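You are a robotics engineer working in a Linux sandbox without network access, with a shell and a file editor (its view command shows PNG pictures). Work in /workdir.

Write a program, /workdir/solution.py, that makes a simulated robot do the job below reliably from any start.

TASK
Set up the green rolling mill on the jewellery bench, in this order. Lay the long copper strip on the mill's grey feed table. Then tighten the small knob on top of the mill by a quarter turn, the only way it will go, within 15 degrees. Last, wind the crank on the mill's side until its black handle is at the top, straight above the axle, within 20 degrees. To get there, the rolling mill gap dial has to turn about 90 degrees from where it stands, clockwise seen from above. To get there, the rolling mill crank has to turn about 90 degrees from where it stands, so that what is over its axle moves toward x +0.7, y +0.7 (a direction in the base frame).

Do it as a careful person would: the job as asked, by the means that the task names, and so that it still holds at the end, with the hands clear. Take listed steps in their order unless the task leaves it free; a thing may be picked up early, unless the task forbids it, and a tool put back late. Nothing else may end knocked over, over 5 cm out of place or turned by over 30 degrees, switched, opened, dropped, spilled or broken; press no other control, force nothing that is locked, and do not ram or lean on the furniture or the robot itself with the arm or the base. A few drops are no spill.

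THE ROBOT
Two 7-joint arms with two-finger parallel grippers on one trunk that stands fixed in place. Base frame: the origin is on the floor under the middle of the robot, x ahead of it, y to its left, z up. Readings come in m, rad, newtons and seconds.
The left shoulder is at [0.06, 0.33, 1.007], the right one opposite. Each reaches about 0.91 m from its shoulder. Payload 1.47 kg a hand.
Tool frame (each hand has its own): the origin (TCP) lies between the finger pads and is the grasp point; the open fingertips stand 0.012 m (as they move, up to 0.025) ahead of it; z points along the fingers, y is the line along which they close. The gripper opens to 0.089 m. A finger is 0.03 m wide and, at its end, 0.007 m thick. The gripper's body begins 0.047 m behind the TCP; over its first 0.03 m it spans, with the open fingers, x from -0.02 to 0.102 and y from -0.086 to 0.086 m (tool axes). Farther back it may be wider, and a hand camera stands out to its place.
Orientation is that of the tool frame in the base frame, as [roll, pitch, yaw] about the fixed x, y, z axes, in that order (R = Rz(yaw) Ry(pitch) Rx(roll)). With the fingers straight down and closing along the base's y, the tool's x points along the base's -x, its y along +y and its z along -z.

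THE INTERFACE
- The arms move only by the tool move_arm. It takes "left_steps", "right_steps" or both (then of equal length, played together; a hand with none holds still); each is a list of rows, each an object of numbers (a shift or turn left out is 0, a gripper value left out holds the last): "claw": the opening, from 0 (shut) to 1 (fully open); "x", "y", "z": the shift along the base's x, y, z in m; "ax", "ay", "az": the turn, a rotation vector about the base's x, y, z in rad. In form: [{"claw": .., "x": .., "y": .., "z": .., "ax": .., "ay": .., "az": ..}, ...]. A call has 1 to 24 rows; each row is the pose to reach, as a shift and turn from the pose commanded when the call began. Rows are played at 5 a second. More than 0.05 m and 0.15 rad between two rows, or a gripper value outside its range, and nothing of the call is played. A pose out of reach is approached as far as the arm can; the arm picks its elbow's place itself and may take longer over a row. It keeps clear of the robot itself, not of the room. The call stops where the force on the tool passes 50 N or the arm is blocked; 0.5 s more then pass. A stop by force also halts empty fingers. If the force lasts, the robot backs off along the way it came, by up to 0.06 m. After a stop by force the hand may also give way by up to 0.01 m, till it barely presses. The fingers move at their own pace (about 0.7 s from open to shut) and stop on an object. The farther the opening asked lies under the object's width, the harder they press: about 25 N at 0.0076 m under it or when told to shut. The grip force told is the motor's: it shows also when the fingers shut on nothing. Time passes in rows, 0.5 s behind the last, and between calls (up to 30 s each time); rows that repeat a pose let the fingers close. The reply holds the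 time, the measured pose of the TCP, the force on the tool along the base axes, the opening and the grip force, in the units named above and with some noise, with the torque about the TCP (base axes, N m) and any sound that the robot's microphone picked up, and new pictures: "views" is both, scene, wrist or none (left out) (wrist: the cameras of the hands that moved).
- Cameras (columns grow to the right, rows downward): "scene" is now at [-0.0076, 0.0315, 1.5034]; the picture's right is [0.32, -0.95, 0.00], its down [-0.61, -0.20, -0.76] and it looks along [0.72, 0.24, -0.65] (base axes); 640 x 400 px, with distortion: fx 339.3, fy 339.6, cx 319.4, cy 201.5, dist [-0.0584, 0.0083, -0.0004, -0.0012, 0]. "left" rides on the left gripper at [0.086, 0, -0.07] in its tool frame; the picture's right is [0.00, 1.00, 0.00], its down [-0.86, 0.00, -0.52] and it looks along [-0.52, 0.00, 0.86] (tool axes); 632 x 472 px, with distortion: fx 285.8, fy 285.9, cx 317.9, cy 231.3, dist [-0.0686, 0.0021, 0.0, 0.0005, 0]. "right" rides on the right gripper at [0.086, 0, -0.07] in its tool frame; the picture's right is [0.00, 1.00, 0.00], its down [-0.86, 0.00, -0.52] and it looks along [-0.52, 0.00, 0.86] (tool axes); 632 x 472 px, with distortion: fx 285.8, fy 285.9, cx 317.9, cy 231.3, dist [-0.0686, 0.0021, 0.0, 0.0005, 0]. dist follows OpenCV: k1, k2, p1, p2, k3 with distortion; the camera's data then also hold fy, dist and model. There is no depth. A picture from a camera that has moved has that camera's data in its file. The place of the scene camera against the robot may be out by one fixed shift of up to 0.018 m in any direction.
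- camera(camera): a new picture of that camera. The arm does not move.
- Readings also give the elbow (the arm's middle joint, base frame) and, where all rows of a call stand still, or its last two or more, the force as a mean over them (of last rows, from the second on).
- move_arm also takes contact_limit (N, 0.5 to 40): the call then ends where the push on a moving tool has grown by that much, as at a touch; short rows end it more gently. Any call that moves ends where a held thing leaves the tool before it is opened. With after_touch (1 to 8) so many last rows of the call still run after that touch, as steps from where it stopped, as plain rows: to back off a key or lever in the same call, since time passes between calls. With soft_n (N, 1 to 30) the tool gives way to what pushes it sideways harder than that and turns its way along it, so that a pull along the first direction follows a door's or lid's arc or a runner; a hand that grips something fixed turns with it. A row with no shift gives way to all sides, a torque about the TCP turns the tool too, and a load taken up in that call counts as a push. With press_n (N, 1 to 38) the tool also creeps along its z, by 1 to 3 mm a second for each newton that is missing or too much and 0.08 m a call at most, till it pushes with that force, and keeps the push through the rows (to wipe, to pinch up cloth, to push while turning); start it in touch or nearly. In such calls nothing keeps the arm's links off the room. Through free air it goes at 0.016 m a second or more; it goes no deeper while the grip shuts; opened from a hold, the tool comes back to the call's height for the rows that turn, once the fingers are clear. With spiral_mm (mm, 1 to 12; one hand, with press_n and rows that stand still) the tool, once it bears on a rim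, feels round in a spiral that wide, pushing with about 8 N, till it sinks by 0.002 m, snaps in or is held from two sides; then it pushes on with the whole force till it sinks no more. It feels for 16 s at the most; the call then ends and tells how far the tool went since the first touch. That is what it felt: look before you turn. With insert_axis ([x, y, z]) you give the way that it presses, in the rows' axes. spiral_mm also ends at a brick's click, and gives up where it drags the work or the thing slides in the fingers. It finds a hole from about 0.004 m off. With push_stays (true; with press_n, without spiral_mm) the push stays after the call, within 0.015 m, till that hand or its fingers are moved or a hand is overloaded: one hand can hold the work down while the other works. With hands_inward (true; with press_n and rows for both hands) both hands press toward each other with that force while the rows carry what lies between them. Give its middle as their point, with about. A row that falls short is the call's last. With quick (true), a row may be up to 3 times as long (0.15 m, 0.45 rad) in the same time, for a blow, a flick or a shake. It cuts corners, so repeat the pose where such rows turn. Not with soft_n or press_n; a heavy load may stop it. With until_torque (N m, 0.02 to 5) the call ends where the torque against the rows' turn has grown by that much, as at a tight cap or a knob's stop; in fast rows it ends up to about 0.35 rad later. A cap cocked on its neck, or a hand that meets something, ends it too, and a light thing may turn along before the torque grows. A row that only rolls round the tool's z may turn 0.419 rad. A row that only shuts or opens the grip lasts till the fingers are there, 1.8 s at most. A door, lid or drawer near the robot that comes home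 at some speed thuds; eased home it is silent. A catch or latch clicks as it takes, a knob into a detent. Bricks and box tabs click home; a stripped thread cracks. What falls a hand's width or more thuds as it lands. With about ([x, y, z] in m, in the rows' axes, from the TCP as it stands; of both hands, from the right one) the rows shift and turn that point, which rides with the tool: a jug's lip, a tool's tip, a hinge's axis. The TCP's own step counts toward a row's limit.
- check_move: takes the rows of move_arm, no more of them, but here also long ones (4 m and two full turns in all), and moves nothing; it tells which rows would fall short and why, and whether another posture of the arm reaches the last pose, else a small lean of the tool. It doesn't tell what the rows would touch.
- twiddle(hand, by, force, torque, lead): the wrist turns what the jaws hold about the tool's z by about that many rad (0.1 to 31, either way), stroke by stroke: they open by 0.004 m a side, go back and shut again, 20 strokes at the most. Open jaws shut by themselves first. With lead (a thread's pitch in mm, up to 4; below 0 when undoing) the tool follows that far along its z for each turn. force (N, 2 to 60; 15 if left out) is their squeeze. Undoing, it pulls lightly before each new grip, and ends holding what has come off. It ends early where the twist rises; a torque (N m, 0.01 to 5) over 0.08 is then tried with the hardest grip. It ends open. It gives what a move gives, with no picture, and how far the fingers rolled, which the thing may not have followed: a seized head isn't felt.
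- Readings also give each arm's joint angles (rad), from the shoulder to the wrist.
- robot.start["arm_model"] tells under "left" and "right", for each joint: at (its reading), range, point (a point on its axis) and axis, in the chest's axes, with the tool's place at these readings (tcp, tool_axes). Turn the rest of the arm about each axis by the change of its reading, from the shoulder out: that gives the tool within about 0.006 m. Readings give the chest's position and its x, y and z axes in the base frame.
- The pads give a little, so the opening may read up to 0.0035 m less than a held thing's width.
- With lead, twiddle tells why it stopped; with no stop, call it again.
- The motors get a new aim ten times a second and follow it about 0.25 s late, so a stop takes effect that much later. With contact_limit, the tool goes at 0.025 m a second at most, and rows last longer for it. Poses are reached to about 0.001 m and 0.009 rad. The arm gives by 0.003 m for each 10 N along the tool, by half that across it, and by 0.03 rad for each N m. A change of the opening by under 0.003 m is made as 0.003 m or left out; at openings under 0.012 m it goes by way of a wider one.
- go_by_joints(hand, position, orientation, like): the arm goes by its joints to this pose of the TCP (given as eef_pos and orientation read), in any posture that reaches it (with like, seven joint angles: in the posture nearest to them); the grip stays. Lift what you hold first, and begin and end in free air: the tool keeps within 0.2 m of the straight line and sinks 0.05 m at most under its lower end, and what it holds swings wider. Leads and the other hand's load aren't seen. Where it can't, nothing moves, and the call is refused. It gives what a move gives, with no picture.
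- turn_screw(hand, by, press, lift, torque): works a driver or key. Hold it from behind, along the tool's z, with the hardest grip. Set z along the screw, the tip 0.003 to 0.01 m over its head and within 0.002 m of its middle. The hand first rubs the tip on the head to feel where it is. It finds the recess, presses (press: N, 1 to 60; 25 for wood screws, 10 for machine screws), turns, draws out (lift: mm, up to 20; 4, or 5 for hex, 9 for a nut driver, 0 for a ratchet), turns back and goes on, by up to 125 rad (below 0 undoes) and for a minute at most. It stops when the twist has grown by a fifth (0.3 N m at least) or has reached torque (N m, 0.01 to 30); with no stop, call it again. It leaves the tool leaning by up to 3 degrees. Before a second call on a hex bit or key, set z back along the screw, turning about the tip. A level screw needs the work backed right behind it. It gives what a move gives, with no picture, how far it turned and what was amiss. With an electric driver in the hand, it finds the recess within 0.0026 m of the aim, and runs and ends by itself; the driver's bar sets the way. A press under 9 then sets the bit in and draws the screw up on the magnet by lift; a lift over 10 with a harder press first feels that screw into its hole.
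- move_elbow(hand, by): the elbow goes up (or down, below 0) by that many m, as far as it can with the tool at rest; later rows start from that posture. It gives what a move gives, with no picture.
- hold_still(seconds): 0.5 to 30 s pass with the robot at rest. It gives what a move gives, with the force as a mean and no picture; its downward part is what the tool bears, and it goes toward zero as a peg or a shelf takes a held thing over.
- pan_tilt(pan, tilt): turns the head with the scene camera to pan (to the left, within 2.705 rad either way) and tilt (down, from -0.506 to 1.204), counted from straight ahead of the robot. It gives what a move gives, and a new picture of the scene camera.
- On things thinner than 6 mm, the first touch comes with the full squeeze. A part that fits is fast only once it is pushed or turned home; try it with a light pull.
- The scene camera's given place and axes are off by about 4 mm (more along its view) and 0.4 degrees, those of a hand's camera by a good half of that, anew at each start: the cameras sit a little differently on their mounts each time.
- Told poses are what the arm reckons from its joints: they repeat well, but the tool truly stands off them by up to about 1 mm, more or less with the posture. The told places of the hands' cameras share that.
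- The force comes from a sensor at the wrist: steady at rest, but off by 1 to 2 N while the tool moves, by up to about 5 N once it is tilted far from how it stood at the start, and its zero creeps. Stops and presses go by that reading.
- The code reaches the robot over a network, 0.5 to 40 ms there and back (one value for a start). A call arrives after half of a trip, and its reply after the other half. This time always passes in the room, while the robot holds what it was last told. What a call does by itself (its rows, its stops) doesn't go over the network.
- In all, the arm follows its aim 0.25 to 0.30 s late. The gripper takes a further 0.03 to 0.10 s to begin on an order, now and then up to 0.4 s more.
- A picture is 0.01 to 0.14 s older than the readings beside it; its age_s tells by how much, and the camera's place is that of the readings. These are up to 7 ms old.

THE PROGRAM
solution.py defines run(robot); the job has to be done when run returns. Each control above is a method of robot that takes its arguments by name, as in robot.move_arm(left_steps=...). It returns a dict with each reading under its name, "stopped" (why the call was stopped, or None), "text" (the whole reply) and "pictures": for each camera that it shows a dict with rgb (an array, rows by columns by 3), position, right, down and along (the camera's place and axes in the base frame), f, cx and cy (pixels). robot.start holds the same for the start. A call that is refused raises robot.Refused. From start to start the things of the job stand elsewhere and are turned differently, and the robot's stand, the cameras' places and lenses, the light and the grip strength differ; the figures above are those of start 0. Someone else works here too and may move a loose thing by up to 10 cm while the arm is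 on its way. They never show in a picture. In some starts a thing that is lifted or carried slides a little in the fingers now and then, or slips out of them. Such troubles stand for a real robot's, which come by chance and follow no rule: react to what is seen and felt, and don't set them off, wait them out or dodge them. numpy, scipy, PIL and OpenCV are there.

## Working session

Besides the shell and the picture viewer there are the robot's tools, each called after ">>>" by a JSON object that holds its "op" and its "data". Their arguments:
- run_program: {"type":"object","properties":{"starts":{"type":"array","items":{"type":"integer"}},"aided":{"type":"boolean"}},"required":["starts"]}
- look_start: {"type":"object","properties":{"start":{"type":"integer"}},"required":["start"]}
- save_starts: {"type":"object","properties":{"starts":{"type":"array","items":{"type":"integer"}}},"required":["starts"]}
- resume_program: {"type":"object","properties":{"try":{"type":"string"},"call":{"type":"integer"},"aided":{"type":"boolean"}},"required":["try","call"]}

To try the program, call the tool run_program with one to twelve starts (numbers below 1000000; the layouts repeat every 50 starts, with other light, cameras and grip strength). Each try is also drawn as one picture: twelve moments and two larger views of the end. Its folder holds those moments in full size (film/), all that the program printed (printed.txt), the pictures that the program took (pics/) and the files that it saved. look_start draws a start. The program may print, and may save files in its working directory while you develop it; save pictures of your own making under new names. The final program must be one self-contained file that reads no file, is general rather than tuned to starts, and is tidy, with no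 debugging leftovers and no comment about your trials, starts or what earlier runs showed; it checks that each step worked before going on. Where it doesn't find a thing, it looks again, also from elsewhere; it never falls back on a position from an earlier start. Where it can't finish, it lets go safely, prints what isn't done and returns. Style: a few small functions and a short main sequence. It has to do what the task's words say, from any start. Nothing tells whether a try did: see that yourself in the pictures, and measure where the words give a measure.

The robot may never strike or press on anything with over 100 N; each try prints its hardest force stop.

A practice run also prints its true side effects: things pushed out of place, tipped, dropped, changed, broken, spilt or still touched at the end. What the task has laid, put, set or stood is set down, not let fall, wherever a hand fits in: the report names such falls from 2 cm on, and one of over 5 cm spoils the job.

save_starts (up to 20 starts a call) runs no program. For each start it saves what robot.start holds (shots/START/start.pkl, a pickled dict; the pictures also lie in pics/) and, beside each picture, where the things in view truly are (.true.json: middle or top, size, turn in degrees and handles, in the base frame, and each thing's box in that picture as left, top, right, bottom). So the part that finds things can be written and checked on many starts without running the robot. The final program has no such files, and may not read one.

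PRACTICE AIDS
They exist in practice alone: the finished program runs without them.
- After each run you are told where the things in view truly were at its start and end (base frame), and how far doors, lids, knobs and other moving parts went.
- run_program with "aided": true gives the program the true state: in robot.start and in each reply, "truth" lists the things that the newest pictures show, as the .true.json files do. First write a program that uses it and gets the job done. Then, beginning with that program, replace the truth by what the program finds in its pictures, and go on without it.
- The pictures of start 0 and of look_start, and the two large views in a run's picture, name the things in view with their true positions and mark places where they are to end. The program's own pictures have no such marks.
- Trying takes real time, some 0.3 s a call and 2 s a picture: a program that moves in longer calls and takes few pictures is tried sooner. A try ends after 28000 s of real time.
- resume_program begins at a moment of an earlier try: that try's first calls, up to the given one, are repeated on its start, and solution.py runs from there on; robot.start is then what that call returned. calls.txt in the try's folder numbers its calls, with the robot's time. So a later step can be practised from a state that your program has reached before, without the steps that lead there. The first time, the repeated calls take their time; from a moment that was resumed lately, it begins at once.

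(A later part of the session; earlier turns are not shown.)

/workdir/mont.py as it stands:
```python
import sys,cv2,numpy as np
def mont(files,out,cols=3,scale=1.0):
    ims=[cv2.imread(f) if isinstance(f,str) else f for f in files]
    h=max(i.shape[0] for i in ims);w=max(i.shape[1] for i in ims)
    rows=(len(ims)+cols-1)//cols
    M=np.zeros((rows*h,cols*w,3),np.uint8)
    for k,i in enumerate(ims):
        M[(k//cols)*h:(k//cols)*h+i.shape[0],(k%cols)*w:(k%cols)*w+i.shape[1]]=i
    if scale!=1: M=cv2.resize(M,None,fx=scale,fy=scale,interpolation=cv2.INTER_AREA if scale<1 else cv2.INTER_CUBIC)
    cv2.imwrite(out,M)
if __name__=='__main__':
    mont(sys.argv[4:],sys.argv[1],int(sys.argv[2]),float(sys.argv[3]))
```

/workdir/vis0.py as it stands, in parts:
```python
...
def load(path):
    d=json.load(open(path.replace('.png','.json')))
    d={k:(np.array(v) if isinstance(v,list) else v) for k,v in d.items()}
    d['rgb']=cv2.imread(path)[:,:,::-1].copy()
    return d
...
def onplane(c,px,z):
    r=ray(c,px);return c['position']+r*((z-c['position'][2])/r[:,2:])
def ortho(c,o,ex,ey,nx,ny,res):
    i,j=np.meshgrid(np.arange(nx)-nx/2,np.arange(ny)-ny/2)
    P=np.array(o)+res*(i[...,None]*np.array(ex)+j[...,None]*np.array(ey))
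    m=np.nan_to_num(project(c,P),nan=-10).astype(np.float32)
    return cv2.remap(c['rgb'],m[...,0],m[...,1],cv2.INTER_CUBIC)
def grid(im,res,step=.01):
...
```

View /workdir/v/a.png

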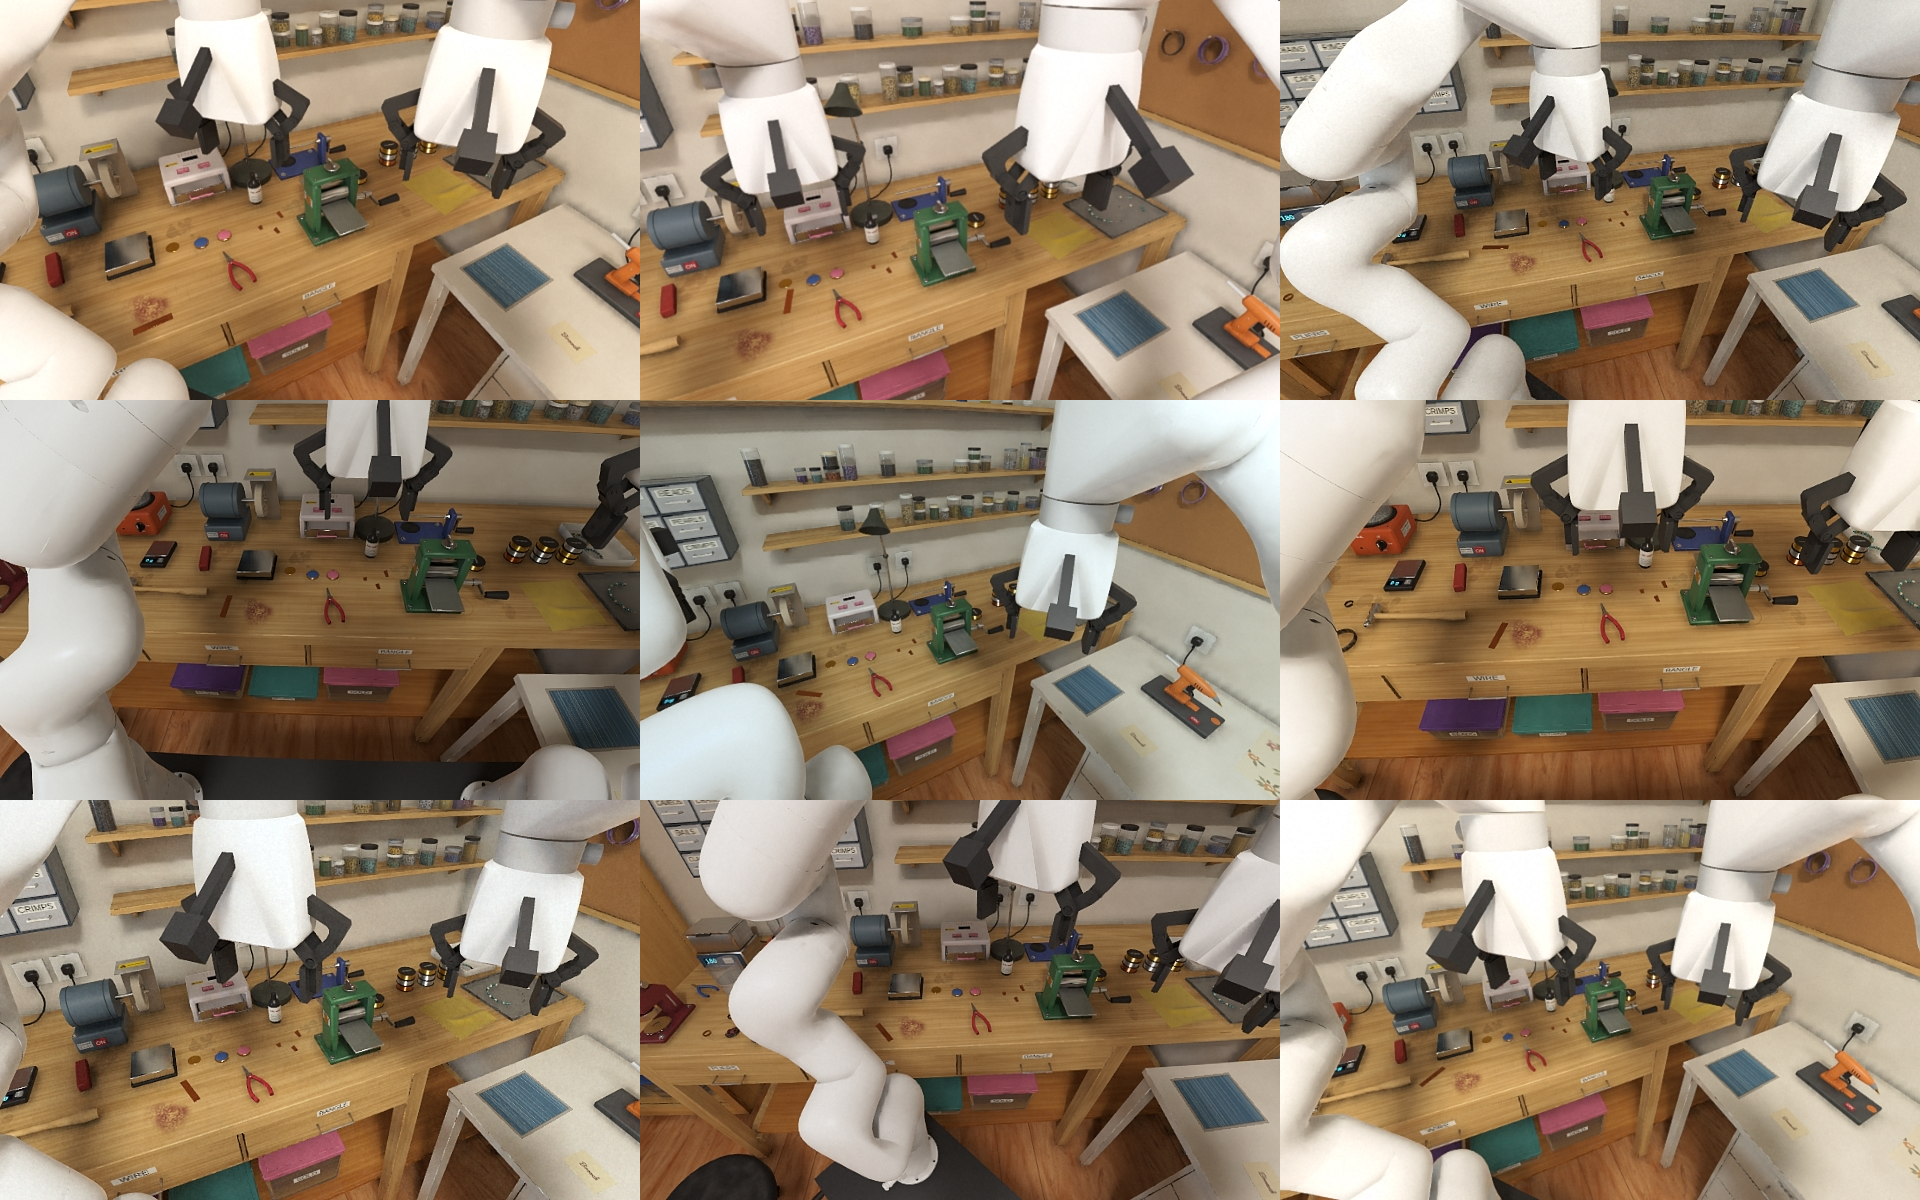

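```bash
cd /workdir && sed -n '/^def run/,$p' runs/010_start0/solution.py; echo ------; cat runs/010_start0/printed.txt | cut -c1-250 | head -80; ls runs/011_start5/pics | head -60
```

```text
def run(robot):
    try: main(robot)
    except SystemError as e: print('ABORT',e)
def main(robot):
    b=Bot(robot);T=truth(robot);go=mk(b)
    dial=np.array(T['rolling mill gap dial']['pivot']);yaw=np.radians(T['rolling mill feed table']['yaw']+90)
    W=np.array([np.cos(yaw),np.sin(yaw),0]);U=np.cross(UP,W)
    at=lambda u,w,z: np.r_[dial[:2],z]+u*U+w*W
    wrap=lambda a:(a+np.pi/2)%np.pi-np.pi/2
    h='left';t=T['copper strip'];E=-.14
    go('right',[.3,-.4,1.25],down(0))
    st=np.array(t['centre']);d=wrap(np.radians(t['yaw'])+np.pi/2-yaw)
    side=np.pi/2*(1 if d>-.3 else -1)
    R=down(yaw+side+d);p=st+[0,0,.25]
    joints(b,h,p,R,likedown(h,p,R));say(b,h,'over')
    for it in range(8):
        go(h,st+[0,0,.07],down(yaw+side+d),claw=.52,views='wrist');t=tr(b)
        s2=np.array(t['centre']);d2=(np.radians(t['yaw'])+np.pi/2-yaw-d+np.pi/2)%np.pi-np.pi/2+d
        moved=np.linalg.norm(s2-st)>.003;st=s2;d=d2
        if moved: continue
        if abs(d)<.12 and np.linalg.norm(st-at(.36,E+.05,.861))<.012:break
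        go(h,st+[0,0,.03],down(yaw+side+d))
        go(h,st+[0,0,.015],contact_limit=2);say(b,h,'touch')
        b.rows(h,[{}]*3,press_n=6)
        z=b.pose(h)[0][2];R=b.pose(h)[1]
        if abs(d)>.3:
            go(h,at(.42,-.06,z),step=.02,press_n=6);say(b,h,'stage')
            go(h,None,down(yaw+side-.2*d),press_n=6);say(b,h,'turn')
            go(h,at(.36,E+.05,z),step=.02,press_n=6)
        else:
            go(h,at(.36,E+.05,z),down(yaw+side-.2*d),step=.02,press_n=6)
        say(b,h,'slid');st=at(.36,E+.05,.861);d=0
        go(h,b.pose(h)[0]+[0,0,.04])
    for it in range(3):
        need=(st-at(0,E+.009,.861))@W
        if need<.003:break
        go(h,st+.017*W+[0,0,.035],down(yaw+side),claw=0)
        go(h,st+.017*W+[0,0,.015],contact_limit=2);say(b,h,'touch')
        b.rows(h,[{}]*3,press_n=5)
        go(h,b.pose(h)[0]-need*W,step=.01,press_n=5);say(b,h,'pushed')
        go(h,b.pose(h)[0]+[0,0,.05],claw=0);go(h,claw=.6,views='wrist');st=np.array(tr(b)['centre'])
    go(h,at(.55,-.02,1.15));say(b,h,'park')
    h='right';th=np.radians(55);Z=W*np.cos(th)+U*np.sin(th);R=frame(Z,UP)
    corner=.0245*Z-.015*R[:,0]
    us=(st-dial)@U+.003
    joints(b,h,at(us-.1,-.2,1.0)-corner,R,[.3,.7,.5,2,2.2,1,1.7]);say(b,h,'flat')
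    go(h,at(us-.06,-.18,.8615)-corner,R,claw=.3);say(b,h,'flat')
    go(h,at(us,E-.012,.8615)-corner,R,views='both');say(b,h,'near');tr(b)
    go(h,at(us,E+.01,.8615)-corner,R,contact_limit=3);say(b,h,'edge');print('edge w',(b.pose(h)[0]+corner-dial)@W)
    go(h,b.pose(h)[0]-.002*W,R)
    b.rows(h,[{'claw':0}],views='both');say(b,h,'grip');tr(b)
    go(h,b.pose(h)[0]+[0,0,.015],R,step=.01)
    go(h,at(us,-.115,.90)-corner,R,step=.02,views='both');say(b,h,'lift');tr(b)
    go(h,at(.15,-.115,.90)-corner,R,step=.025);say(b,h,'carry')
    go(h,at(.10,-.13,.958)-corner,R,step=.025)
    go(h,at(0.003,-.13,.958)-corner,R,step=.025,views='both');say(b,h,'over');tr(b)
    go(h,at(0.003,-.13,.948)-corner,R,step=.01)
    go(h,at(0.003,-.11,.948)-corner,R,contact_limit=2.5);say(b,h,'edge');print('edge w',(b.pose(h)[0]+corner-dial)@W)
    go(h,b.pose(h)[0]-.002*W,R)
    go(h,b.pose(h)[0]-[0,0,.006],R,contact_limit=1.5,views='both');say(b,h,'down');tr(b)
    b.rows(h,[{'claw':.25}],views='both');say(b,h,'open');tr(b)
    go(h,b.pose(h)[0]-.06*W,R,step=.02,views='both');say(b,h,'back');tr(b)
------
over t 6.1 [0.2166, 0.4977, 1.1109] F [0.2, 0.1, 0.5] T [-0.02, 0.02, 0.01] 0.0887 0.0 [-0.8, -0.82, -0.01, 2.29, -0.01, 1.68, 0.05] 
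   TRUTH [0.217, 0.498, 0.861] -131.0 0 None
touch t 9.8 [0.2172, 0.4984, 0.885] F [0.0, -0.1, 0.9] T [0.06, 0.03, 0.01] 0.0461 0.2 [-0.8, -0.81, -0.03, 2.94, -0.02, 1.02, 0.04] stopped in row 1 (left hand): the force on the tool changed by as much as was asked; the c
stage t 12.2 [0.2822, 0.4939, 0.8848] F [-1.9, 0.5, 5.3] T [-0.02, 0.06, 0.02] 0.0464 1.5 [-0.7, -0.58, 0.07, 2.82, 0.05, 0.91, 0.18] 
turn t 15.6 [0.283, 0.4944, 0.8838] F [-1.4, 1.1, 5.4] T [-0.1, 0.05, -0.03] 0.0464 0.1 [-1.04, -0.62, 0.42, 2.8, 0.3, 0.94, 1.78] 
slid t 16.9 [0.3036, 0.4307, 0.8838] F [-0.2, 2.2, 5.9] T [0.05, -0.07, 0.05] 0.0464 1.7 [-0.9, -0.73, 0.52, 2.84, 0.4, 0.99, 1.94] 
   TRUTH [0.3, 0.438, 0.861] -93.0 0 None
   TRUTH [0.3, 0.438, 0.861] -93.0 0 None
touch t 22.9 [0.3, 0.4377, 0.8849] F [-0.2, -0.5, 1.1] T [0.04, -0.02, -0.01] 0.0461 0.0 [-0.64, -0.66, 0.23, 2.85, 0.16, 0.95, 0.96] stopped in row 1 (left hand): the force on the tool changed by as much as was asked; the c
stage t 25.1 [0.2831, 0.4946, 0.8847] F [0.7, -2.6, 7.0] T [-0.06, -0.08, 0.01] 0.0464 0.9 [-0.74, -0.58, 0.11, 2.81, 0.08, 0.91, 0.82] 
turn t 27.4 [0.2825, 0.4952, 0.8847] F [1.1, -0.1, 4.5] T [-0.01, -0.01, -0.01] 0.0461 1.0 [-0.94, -0.61, 0.3, 2.81, 0.22, 0.92, 1.71] 
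slid t 28.7 [0.3032, 0.4309, 0.8844] F [-0.6, 1.7, 4.8] T [0.11, -0.11, 0.04] 0.0464 0.7 [-0.8, -0.7, 0.42, 2.85, 0.32, 0.97, 1.88] 
   TRUTH [0.314, 0.442, 0.861] -61.0 0 None
   TRUTH [0.314, 0.442, 0.861] -61.0 0 None
touch t 33.6 [0.3135, 0.4425, 0.8848] F [-0.2, 0.2, 1.6] T [0.01, -0.01, 0.0] 0.0461 0.1 [-0.72, -0.6, 0.31, 2.81, 0.22, 0.93, 1.49] stopped in row 1 (left hand): the force on the tool changed by as much as was asked; the c
slid t 35.9 [0.3045, 0.4308, 0.8845] F [1.1, 0.3, 3.6] T [0.02, -0.04, 0.02] 0.0461 0.3 [-0.75, -0.69, 0.38, 2.85, 0.29, 0.96, 1.79] 
   TRUTH [0.307, 0.432, 0.861] -45.0 0 None
   TRUTH [0.307, 0.432, 0.861] -45.0 0 None
touch t 40.9 [0.3186, 0.4435, 0.8858] F [-0.3, -0.2, 1.7] T [0.0, 0.03, 0.0] 0.0 19.5 [-0.77, -0.6, 0.36, 2.79, 0.26, 0.92, 1.74] stopped in row 1 (left hand): the force on the tool changed by as much as was asked; the c
pushed t 43.5 [0.289, 0.4135, 0.8856] F [1.3, 0.7, 4.3] T [0.05, 0.04, -0.01] 0.0 18.6 [-0.69, -0.8, 0.36, 2.9, 0.3, 1.01, 1.77] 
   TRUTH [0.283, 0.407, 0.861] -45.0 0 None
touch t 48.2 [0.2956, 0.4192, 0.886] F [0.1, 0.3, 0.7] T [-0.04, 0.01, 0.01] 0.0 20.1 [-0.7, -0.74, 0.36, 2.88, 0.29, 1.0, 1.76] stopped in row 1 (left hand): the force on the tool changed by as much as was asked; the c
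pushed t 50.1 [0.2895, 0.4129, 0.8858] F [1.1, 0.2, 3.7] T [0.03, -0.02, 0.01] 0.0 19.7 [-0.69, -0.78, 0.36, 2.9, 0.3, 1.02, 1.77] 
   TRUTH [0.278, 0.401, 0.861] -45.0 0 None
park t 54.8 [0.2191, 0.615, 1.1493] F [-0.1, 0.0, 0.1] T [-0.02, -0.01, 0.0] 0.0536 0.0 [-0.91, -0.47, -0.11, 1.96, -0.05, 1.65, 1.35] 
flat t 60.9 [0.2859, 0.2557, 1.0001] F [-0.3, 0.0, 0.1] T [0.0, -0.02, -0.05] 0.0887 0.2 [0.26, 0.36, 0.76, 2.15, 2.16, 0.92, 1.98] 
flat t 62.3 [0.2722, 0.2984, 0.8606] F [-0.1, -0.2, 0.4] T [-0.05, -0.03, -0.04] 0.0269 0.0 [0.44, 0.82, 0.65, 1.96, 2.17, 0.93, 1.66] 
near t 63.2 [0.2502, 0.3602, 0.8626] F [0.1, -0.1, 0.4] T [-0.04, -0.02, -0.01] 0.0269 0.0 [0.58, 0.92, 0.66, 1.76, 2.24, 0.82, 1.65] 
   TRUTH [0.355, 0.44, 0.861] -44.0 0 None
edge t 64.7 [0.2577, 0.3694, 0.8617] F [-0.6, -0.7, 0.3] T [-0.02, -0.02, -0.08] 0.0269 0.2 [0.6, 0.94, 0.65, 1.7, 2.21, 0.8, 1.68] stopped in row 1 (right hand): the force on the tool changed by as much as was asked; the 
edge w -0.13975947954578455
grip t 66.5 [0.257, 0.3678, 0.8613] F [-0.4, 0.1, 0.3] T [-0.03, -0.03, -0.06] 0.0 20.0 [0.6, 0.95, 0.65, 1.71, 2.21, 0.82, 1.66] 
   TRUTH [0.355, 0.44, 0.861] -44.0 0 None
lift t 68.6 [0.2755, 0.387, 0.9] F [-0.1, 0.0, 0.4] T [-0.04, -0.03, -0.03] 0.0 20.1 [0.61, 0.91, 0.67, 1.63, 2.17, 0.73, 1.78] 
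   TRUTH [0.355, 0.44, 0.861] -44.0 0 None
carry t 70.9 [0.4239, 0.2379, 0.9007] F [-0.5, 0.2, 0.3] T [-0.03, -0.02, -0.06] 0.0 20.6 [0.24, 0.78, 0.58, 1.82, 1.8, 0.98, 2.03] 
over t 74.4 [0.5172, 0.1244, 0.9577] F [-0.1, 0.1, 0.2] T [-0.02, -0.02, -0.02] 0.0 20.9 [0.03, 0.66, 0.49, 1.8, 1.56, 1.19, 2.27] 
   TRUTH [0.355, 0.44, 0.861] -44.0 0 None
edge t 77.2 [0.5257, 0.1303, 0.9483] F [-0.9, -0.9, 0.3] T [0.03, -0.02, -0.04] 0.0 20.1 [0.06, 0.7, 0.46, 1.76, 1.57, 1.19, 2.27] stopped in row 1 (right hand): the force on the tool changed by as much as was asked; the 
edge w -0.11932409356949335
down t 78.7 [0.5238, 0.1286, 0.9427] F [-0.1, 0.2, 0.4] T [-0.05, -0.02, -0.02] 0.0 20.4 [0.06, 0.7, 0.46, 1.77, 1.57, 1.19, 2.25] 
   TRUTH [0.355, 0.44, 0.861] -44.0 0 None
open t 79.7 [0.5238, 0.1286, 0.9424] F [-0.2, 0.0, 0.0] T [0.02, -0.01, -0.03] 0.0219 0.1 [0.06, 0.7, 0.46, 1.77, 1.57, 1.19, 2.26] 
   TRUTH [0.355, 0.44, 0.861] -44.0 0 None
back t 80.8 [0.4816, 0.0869, 0.9418] F [0.1, 0.2, 0.5] T [-0.06, -0.02, 0.01] 0.0219 0.1 [-0.03, 0.57, 0.47, 2.0, 1.6, 1.26, 2.16] 
   TRUTH [0.355, 0.44, 0.861] -44.0 0 None
000_left.json
000_left.png
000_right.json
000_right.png
000_scene.json
000_scene.png
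004_left.json
004_left.png
005_left.json
005_left.png
006_left.json
006_left.png
008_left.json
008_left.png
009_left.json
009_left.png
010_left.json
010_left.png
011_left.json
011_left.png
014_left.json
014_left.png
017_left.json
017_left.png
018_left.json
018_left.png
019_left.json
019_left.png
023_left.json
023_left.png
025_left.json
025_left.png
028_left.json
028_left.png
030_left.json
030_left.png
030_scene.json
030_scene.png
033_left.json
033_left.png
```

```bash
cd /workdir && python3 mont.py v/a.png 3 1.0 $(ls runs/011_start5/pics/*_left.png | head -12)
```

```text
(no output)
```

View /workdir/v/a.png

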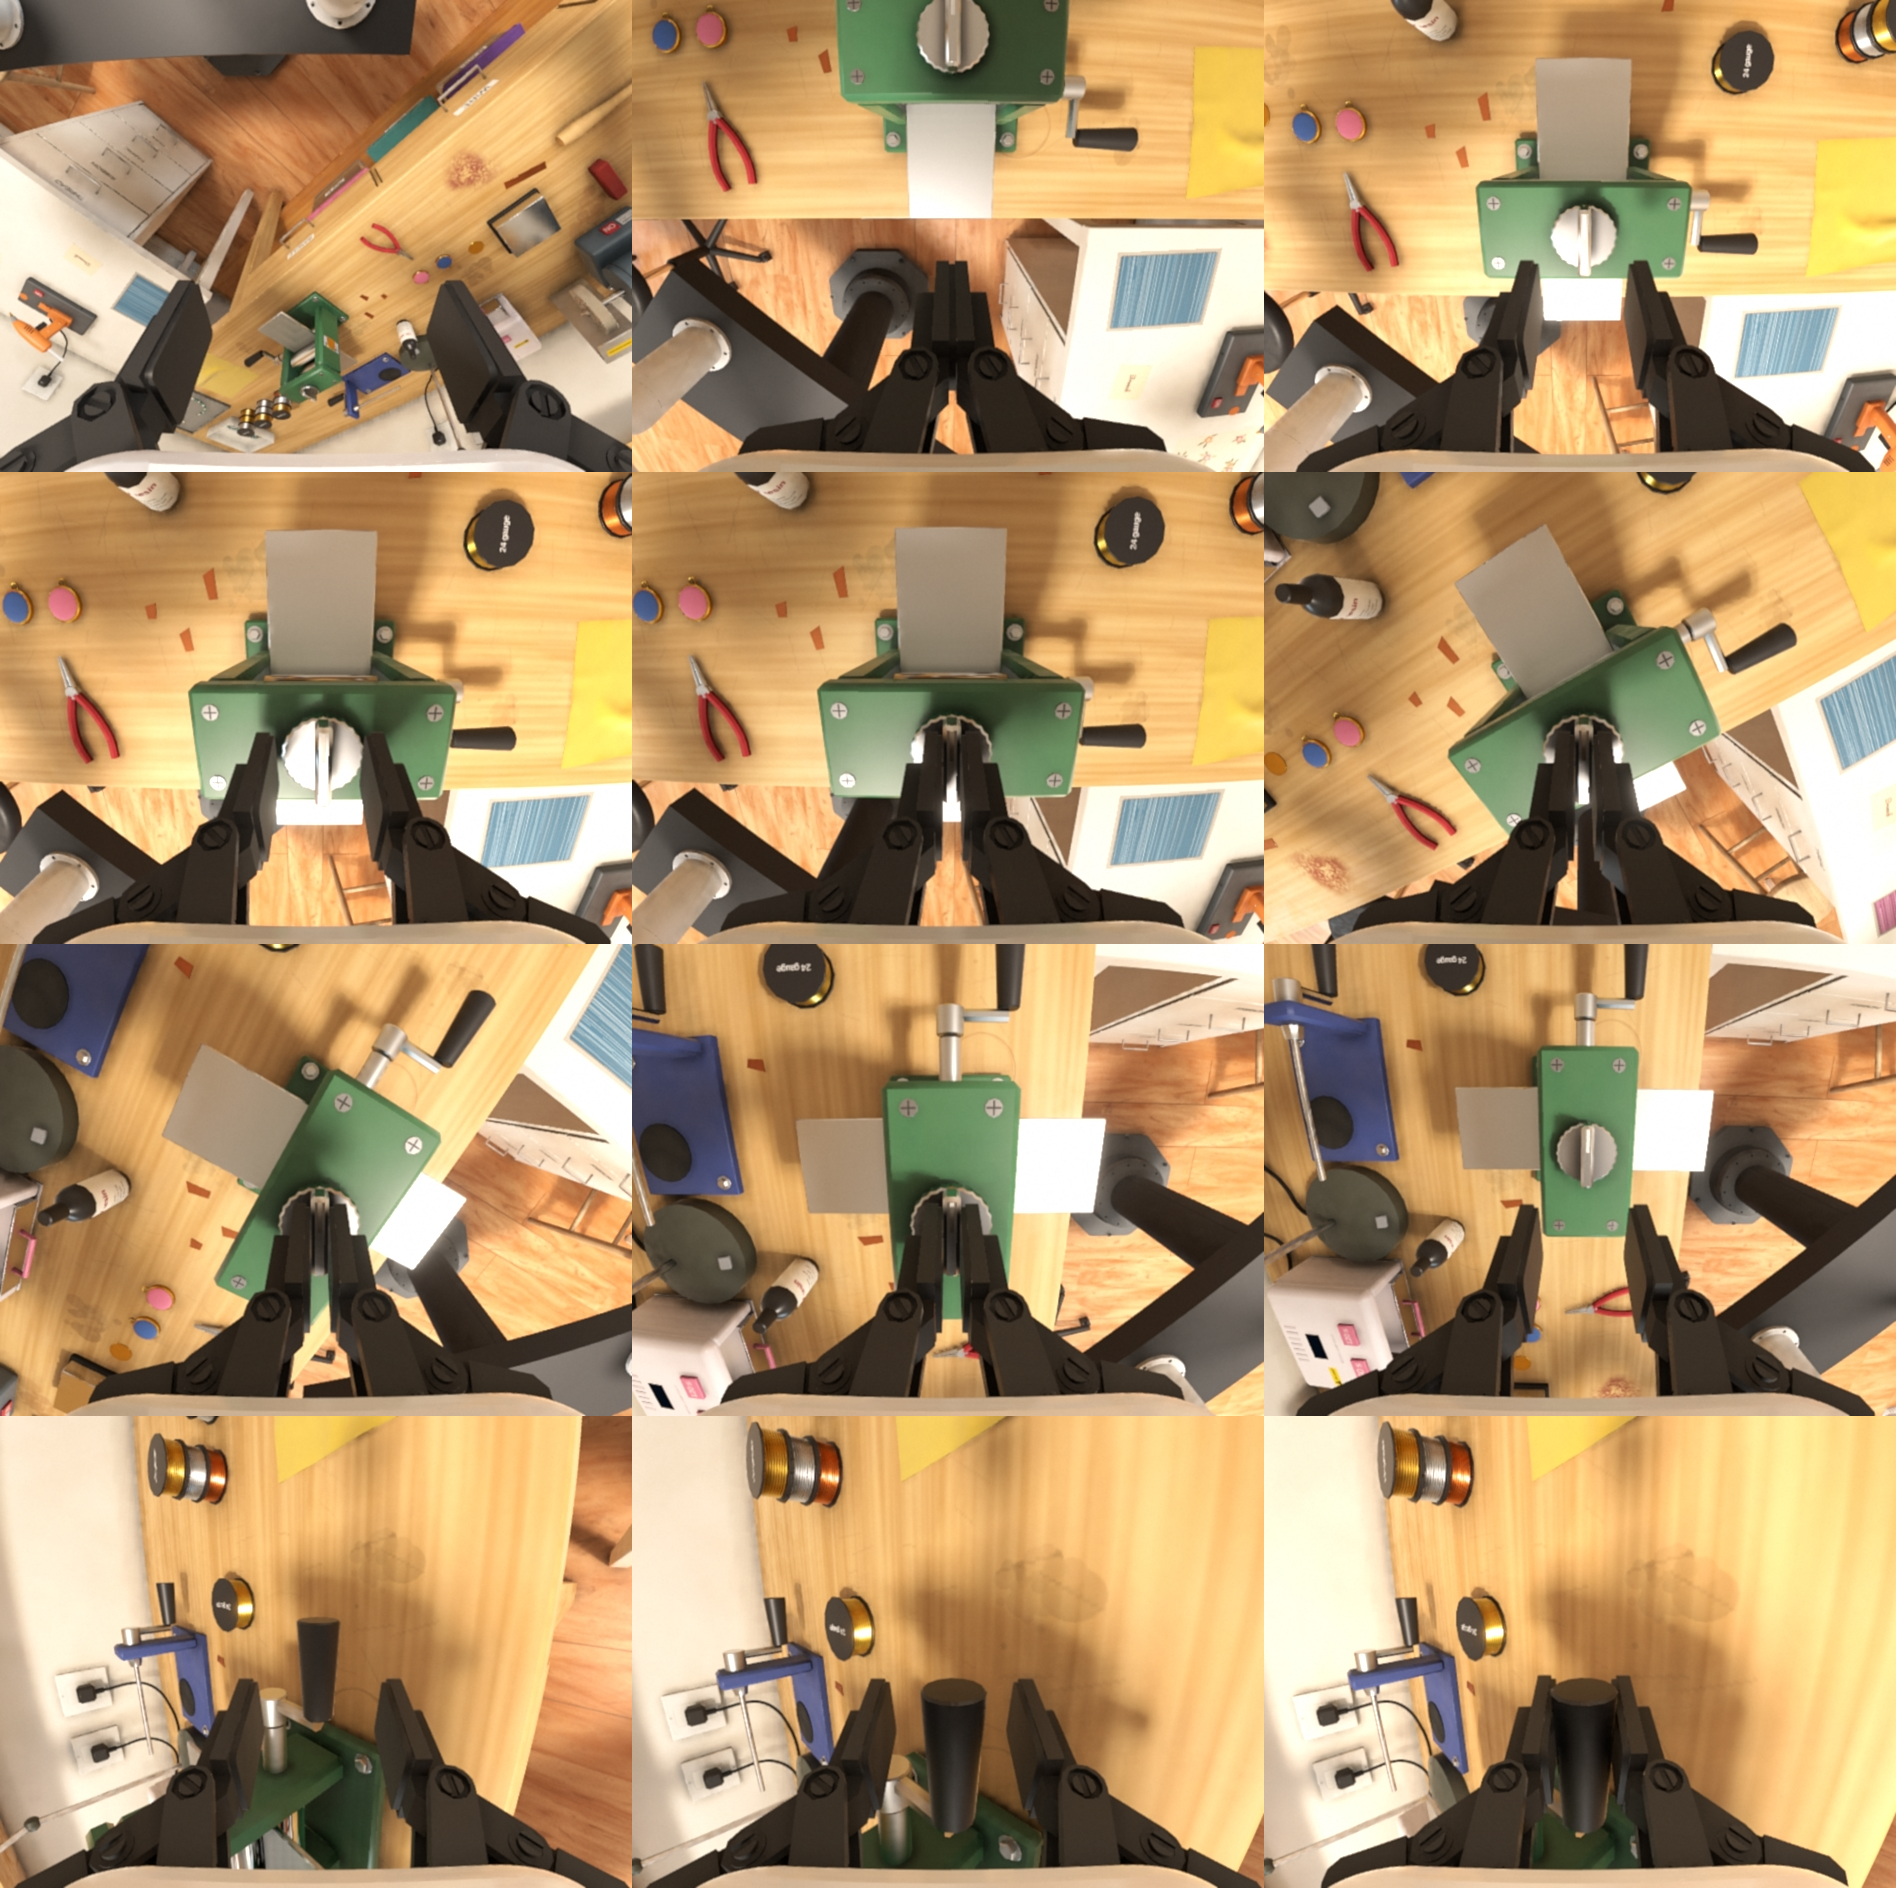

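```bash
cd /workdir && cat > t2.py <<'E'
from vis0 import *
import json
def things(s):
    T={}
    for c in ['scene','left','right']:
        for t in json.load(open(f'shots/{s}/pics/000_{c}.true.json'))['things']:T[t['name']]=t
    return T
if __name__=='__main__':
  for s in range(36):
    T=things(s);c=load(f'shots/{s}/pics/000_scene.png')
    im=cv2.GaussianBlur(c['rgb'].astype(np.float32),(0,0),1)+8
    g=(im[...,1]>1.2*im[...,0])&(im[...,1]>1.2*im[...,2])
    m=cv2.morphologyEx(g.astype(np.uint8),cv2.MORPH_CLOSE,np.ones((7,7),np.uint8))
    n,l,st,ce=cv2.connectedComponentsWithStats(m)
    o=np.argsort(-st[1:,4])+1
    p=onplane(c,[ce[o[0]]],.95)[0];d=np.linalg.norm(p-c['position'])
    out=f"{s} {np.round((p-T['rolling mill gap dial']['pivot'])[:2]*1000)} area {st[o[0],4]*(d/c['f'])**2*1e4:.0f}cm2 {st[o[:3],4]}"
    t=T['copper strip'];a=np.radians(t['yaw']+90);e=np.array([np.cos(a),np.sin(a),0])
    for cam in ['scene','left']:
        c=load(f'shots/{s}/pics/000_{cam}.png')
        O=ortho(c,t['centre'],e,np.cross([0,0,1],e),160,80,.001).astype(float)
        b=np.median(O.reshape(-1,3),0);v=cv2.blur(np.log((O[...,0]+8)/(O[...,1]+8)),(60,8));j,i=np.unravel_index(v[20:60,50:110].argmax(),(40,60))
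        k=np.median(O[j+17:j+24,i+25:i+75].reshape(-1,3),0)
        r=np.log((k+8)/(b+8));out+=f" | {b} {k} rg {r[0]-r[1]:.2f} gb {r[1]-r[2]:.2f} L {r[1]:.2f}"
    print(out)
E
python3 t2.py
```

```text
0 [ 10. -12.] area 119cm2 [1824    3    2] | [156.5 110.   66. ] [110.  49.  18.] rg 0.40 gb 0.32 L -0.73 | [185. 141.  88.] [156.  80.  36.] rg 0.36 gb 0.25 L -0.53
1 [ 6. 11.] area 121cm2 [1600    1    1] | [144. 105.  62.] [82. 37. 13.] rg 0.40 gb 0.28 L -0.92 | [206. 154.  92.] [138.  64.  26.] rg 0.43 gb 0.27 L -0.81
2 [15. -1.] area 156cm2 [1459    5    4] | [159. 125.  75.] [88. 42. 14.] rg 0.42 gb 0.35 L -0.98 | [202. 149.  90.] [139.  66.  26.] rg 0.40 gb 0.31 L -0.75
3 [14. -7.] area 117cm2 [1693    4] | [160. 118.  69.] [127.  55.  19.] rg 0.47 gb 0.35 L -0.69 | [197. 152.  94.] [158.  74.  28.] rg 0.46 gb 0.37 L -0.67
4 [12. -8.] area 130cm2 [2134   13    3] | [180. 137.  85.] [125.  55.  20.] rg 0.49 gb 0.37 L -0.83 | [191. 146.  92.] [144.  70.  30.] rg 0.41 gb 0.29 L -0.68
5 [12.  1.] area 136cm2 [1305    6    4] | [156. 118.  70.] [76. 33.  6.] rg 0.45 gb 0.59 L -1.12 | [229. 173. 103.] [135.  64.  26.] rg 0.42 gb 0.26 L -0.92
6 [-5. 22.] area 119cm2 [1347    4    3] | [118.  85.  51.] [75. 33. 11.] rg 0.40 gb 0.31 L -0.82 | [171. 119.  71.] [113.  51.  22.] rg 0.38 gb 0.20 L -0.77
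7 [2. 0.] area 137cm2 [1135    4    1] | [109.  81.  49.] [91. 44. 16.] rg 0.37 gb 0.33 L -0.54 | [179. 133.  80.] [163.5  80.   33. ] rg 0.38 gb 0.29 L -0.47
8 [12.  2.] area 129cm2 [1395  109    3] | [174. 136.  79.] [122.  55.  18.] rg 0.49 gb 0.38 L -0.83 | [192. 152.  92.] [140.  65.  24.] rg 0.48 gb 0.35 L -0.78
9 [ 1. 26.] area 137cm2 [1969   52    7] | [191. 150.  90.] [116.   51.   15.5] rg 0.51 gb 0.44 L -0.99 | [183. 140.  83.] [118.  52.  18.] rg 0.49 gb 0.35 L -0.90
10 [-525.   64.] area 63cm2 [1222  639   15] | [167. 110.  59.] [97. 33.  5.] rg 0.55 gb 0.58 L -1.06 | [198. 157.  99.] [133.  65.  27.] rg 0.44 gb 0.30 L -0.82
11 [30. 24.] area 128cm2 [1085  320   15] | [180. 139.  80.] [93.  43.   9.5] rg 0.44 gb 0.56 L -1.06 | [200. 160. 102.] [125.   59.   23.5] rg 0.47 gb 0.33 L -0.92
12 [-10.  -1.] area 145cm2 [2307   25   18] | [129.  92.  52.] [92. 42. 14.] rg 0.38 gb 0.31 L -0.69 | [161. 123.  74.] [118.  55.  21.] rg 0.44 gb 0.31 L -0.73
13 [-94.  18.] area 49cm2 [632 532   6] | [149. 112.  68.] [85. 38. 11.] rg 0.44 gb 0.43 L -0.96 | [206. 155.  98.] [136.  63.  25.] rg 0.43 gb 0.34 L -0.83
14 [ 36. -15.] area 162cm2 [2030    6    1] | [90. 65. 37.] [68. 30. 10.] rg 0.40 gb 0.26 L -0.65 | [155. 117.  70.] [137.  63.  24.] rg 0.45 gb 0.33 L -0.57
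15 [13. 17.] area 131cm2 [1729   11    7] | [171. 135.  85.] [101.  49.  20.] rg 0.42 gb 0.28 L -0.92 | [229. 187. 123.] [151.  77.  36.] rg 0.43 gb 0.26 L -0.83
16 [-13.  13.] area 122cm2 [1811   57    8] | [228. 176. 105.] [135.  63.  22.] rg 0.45 gb 0.37 L -0.95 | [211. 159.  95.] [128.  59.  22.] rg 0.44 gb 0.32 L -0.91
17 [31. -3.] area 124cm2 [1276    3    1] | [171. 123.  72.] [126.  57.  21.] rg 0.41 gb 0.31 L -0.70 | [212. 164. 102.] [169.  82.  35.] rg 0.43 gb 0.29 L -0.65
18 [-19.  -7.] area 136cm2 [2052    5] | [166. 129.  75.] [106.  47.  13.] rg 0.49 gb 0.46 L -0.91 | [200. 155.  91.] [133.  59.  20.] rg 0.50 gb 0.37 L -0.89
19 [10. 12.] area 129cm2 [1235] | [144. 103.  66.] [101.  47.  19.] rg 0.37 gb 0.31 L -0.70 | [181. 134.  82.] [127.  59.  24.] rg 0.41 gb 0.28 L -0.75
20 [-18.  24.] area 129cm2 [1274    3    3] | [155. 116.  76.] [105.  53.  22.] rg 0.34 gb 0.32 L -0.71 | [161. 118.  73.] [137.  67.  29.] rg 0.37 gb 0.26 L -0.52
21 [-11.  11.] area 120cm2 [1078   32   14] | [162. 121.  71.] [96. 45. 17.] rg 0.40 gb 0.26 L -0.89 | [178. 142.  87.] [125.  61.  25.] rg 0.44 gb 0.28 L -0.78
22 [12.  1.] area 148cm2 [1476    6    1] | [113.  81.  47.] [81. 36. 11.] rg 0.40 gb 0.36 L -0.70 | [147. 109.  66.] [115.  52.  19.] rg 0.44 gb 0.34 L -0.67
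23 [-10.  16.] area 115cm2 [1582    1    1] | [166. 125.  76.] [99. 47. 20.] rg 0.40 gb 0.22 L -0.88 | [189. 141.  84.] [148.  66.  27.] rg 0.47 gb 0.27 L -0.70
24 [1. 5.] area 137cm2 [1381    8    8] | [161. 120.  72.] [109.  50.  18.] rg 0.42 gb 0.33 L -0.79 | [164. 118.  70.] [140.  66.  26.] rg 0.38 gb 0.30 L -0.53
25 [21.  9.] area 134cm2 [1898    4] | [164. 126.  80.] [84. 41. 17.] rg 0.38 gb 0.25 L -1.01 | [206. 158. 103.] [114.  53.  21.] rg 0.44 gb 0.34 L -1.00
26 [-12.  23.] area 137cm2 [1626    3    2] | [158. 124.  80.] [88. 44. 20.] rg 0.38 gb 0.21 L -0.93 | [190. 153. 103.] [120.  60.  28.] rg 0.43 gb 0.26 L -0.86
27 [9. 9.] area 103cm2 [1037  239   29] | [174. 123.  67.] [111.  45.  13.] rg 0.48 gb 0.37 L -0.90 | [201. 157.  96.] [131.  59.  23.] rg 0.49 gb 0.31 L -0.90
28 [12.  6.] area 137cm2 [1482  328    7] | [154. 113.  63.] [102.  46.  13.] rg 0.42 gb 0.41 L -0.81 | [195. 147.  84.] [119.  54.  18.] rg 0.45 gb 0.35 L -0.92
29 [-8. 15.] area 122cm2 [1664    4    4] | [196. 154.  93.] [132.  63.  25.] rg 0.45 gb 0.29 L -0.82 | [230. 193. 127.] [173.  90.  40.] rg 0.44 gb 0.32 L -0.72
30 [21.  9.] area 123cm2 [1025   20    8] | [137. 102.  60.] [87. 41. 12.] rg 0.39 gb 0.42 L -0.81 | [130.  97.  57.] [91. 44. 17.] rg 0.37 gb 0.25 L -0.70
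31 [-5. 20.] area 150cm2 [1668   35    8] | [141. 112.  71.] [73. 37. 11.] rg 0.37 gb 0.44 L -0.98 | [171. 140.  91.] [84. 41. 17.] rg 0.44 gb 0.27 L -1.11
32 [26. 30.] area 139cm2 [1694   91    9] | [176. 130.  75.] [161. 107.  59.] rg 0.10 gb 0.03 L -0.18 | [217. 168. 101.] [155.  74.  29.] rg 0.44 gb 0.32 L -0.76
33 [ 0. 18.] area 133cm2 [1546   21    3] | [160. 126.  79.] [94. 48. 20.] rg 0.37 gb 0.26 L -0.87 | [182. 152. 101.] [114.  59.  26.] rg 0.43 gb 0.29 L -0.87
34 [ 0. 14.] area 149cm2 [2075   22    8] | [187. 154.  97.] [125.  65.  28.] rg 0.41 gb 0.27 L -0.80 | [173. 136.  83.] [136.  67.  27.] rg 0.42 gb 0.30 L -0.65
35 [-21.   3.] area 120cm2 [1571   73    8] | [175. 132.  78.] [107.  47.  13.] rg 0.47 gb 0.48 L -0.93 | [194. 147.  88.] [127.  56.  20.] rg 0.48 gb 0.35 L -0.88
```

```bash
cd /workdir && cat > t3.py <<'E'
from vis0 import *
from mont import mont
ims=[]
for D,h,o,yaw in [('runs/011_start5/pics/','left',[.728,.276,1.033],np.pi/4),('runs/011_start14/pics/','right',[.56,-.27,1.033],0)]:
    import glob
    F=sorted(glob.glob(D+'*_'+h+'.png'))
    W=np.array([np.cos(yaw),np.sin(yaw),0]);U=np.cross([0,0,1],W)
    for f in [F[2],F[8]]:
        c=load(f);ims.append(grid(ortho(c,o,-U,-W,800,500,.0002),.0002,.01)[:,:,::-1])
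mont(ims,'v/a.png',2)
E
python3 t3.py
```

```text
(no output)
```

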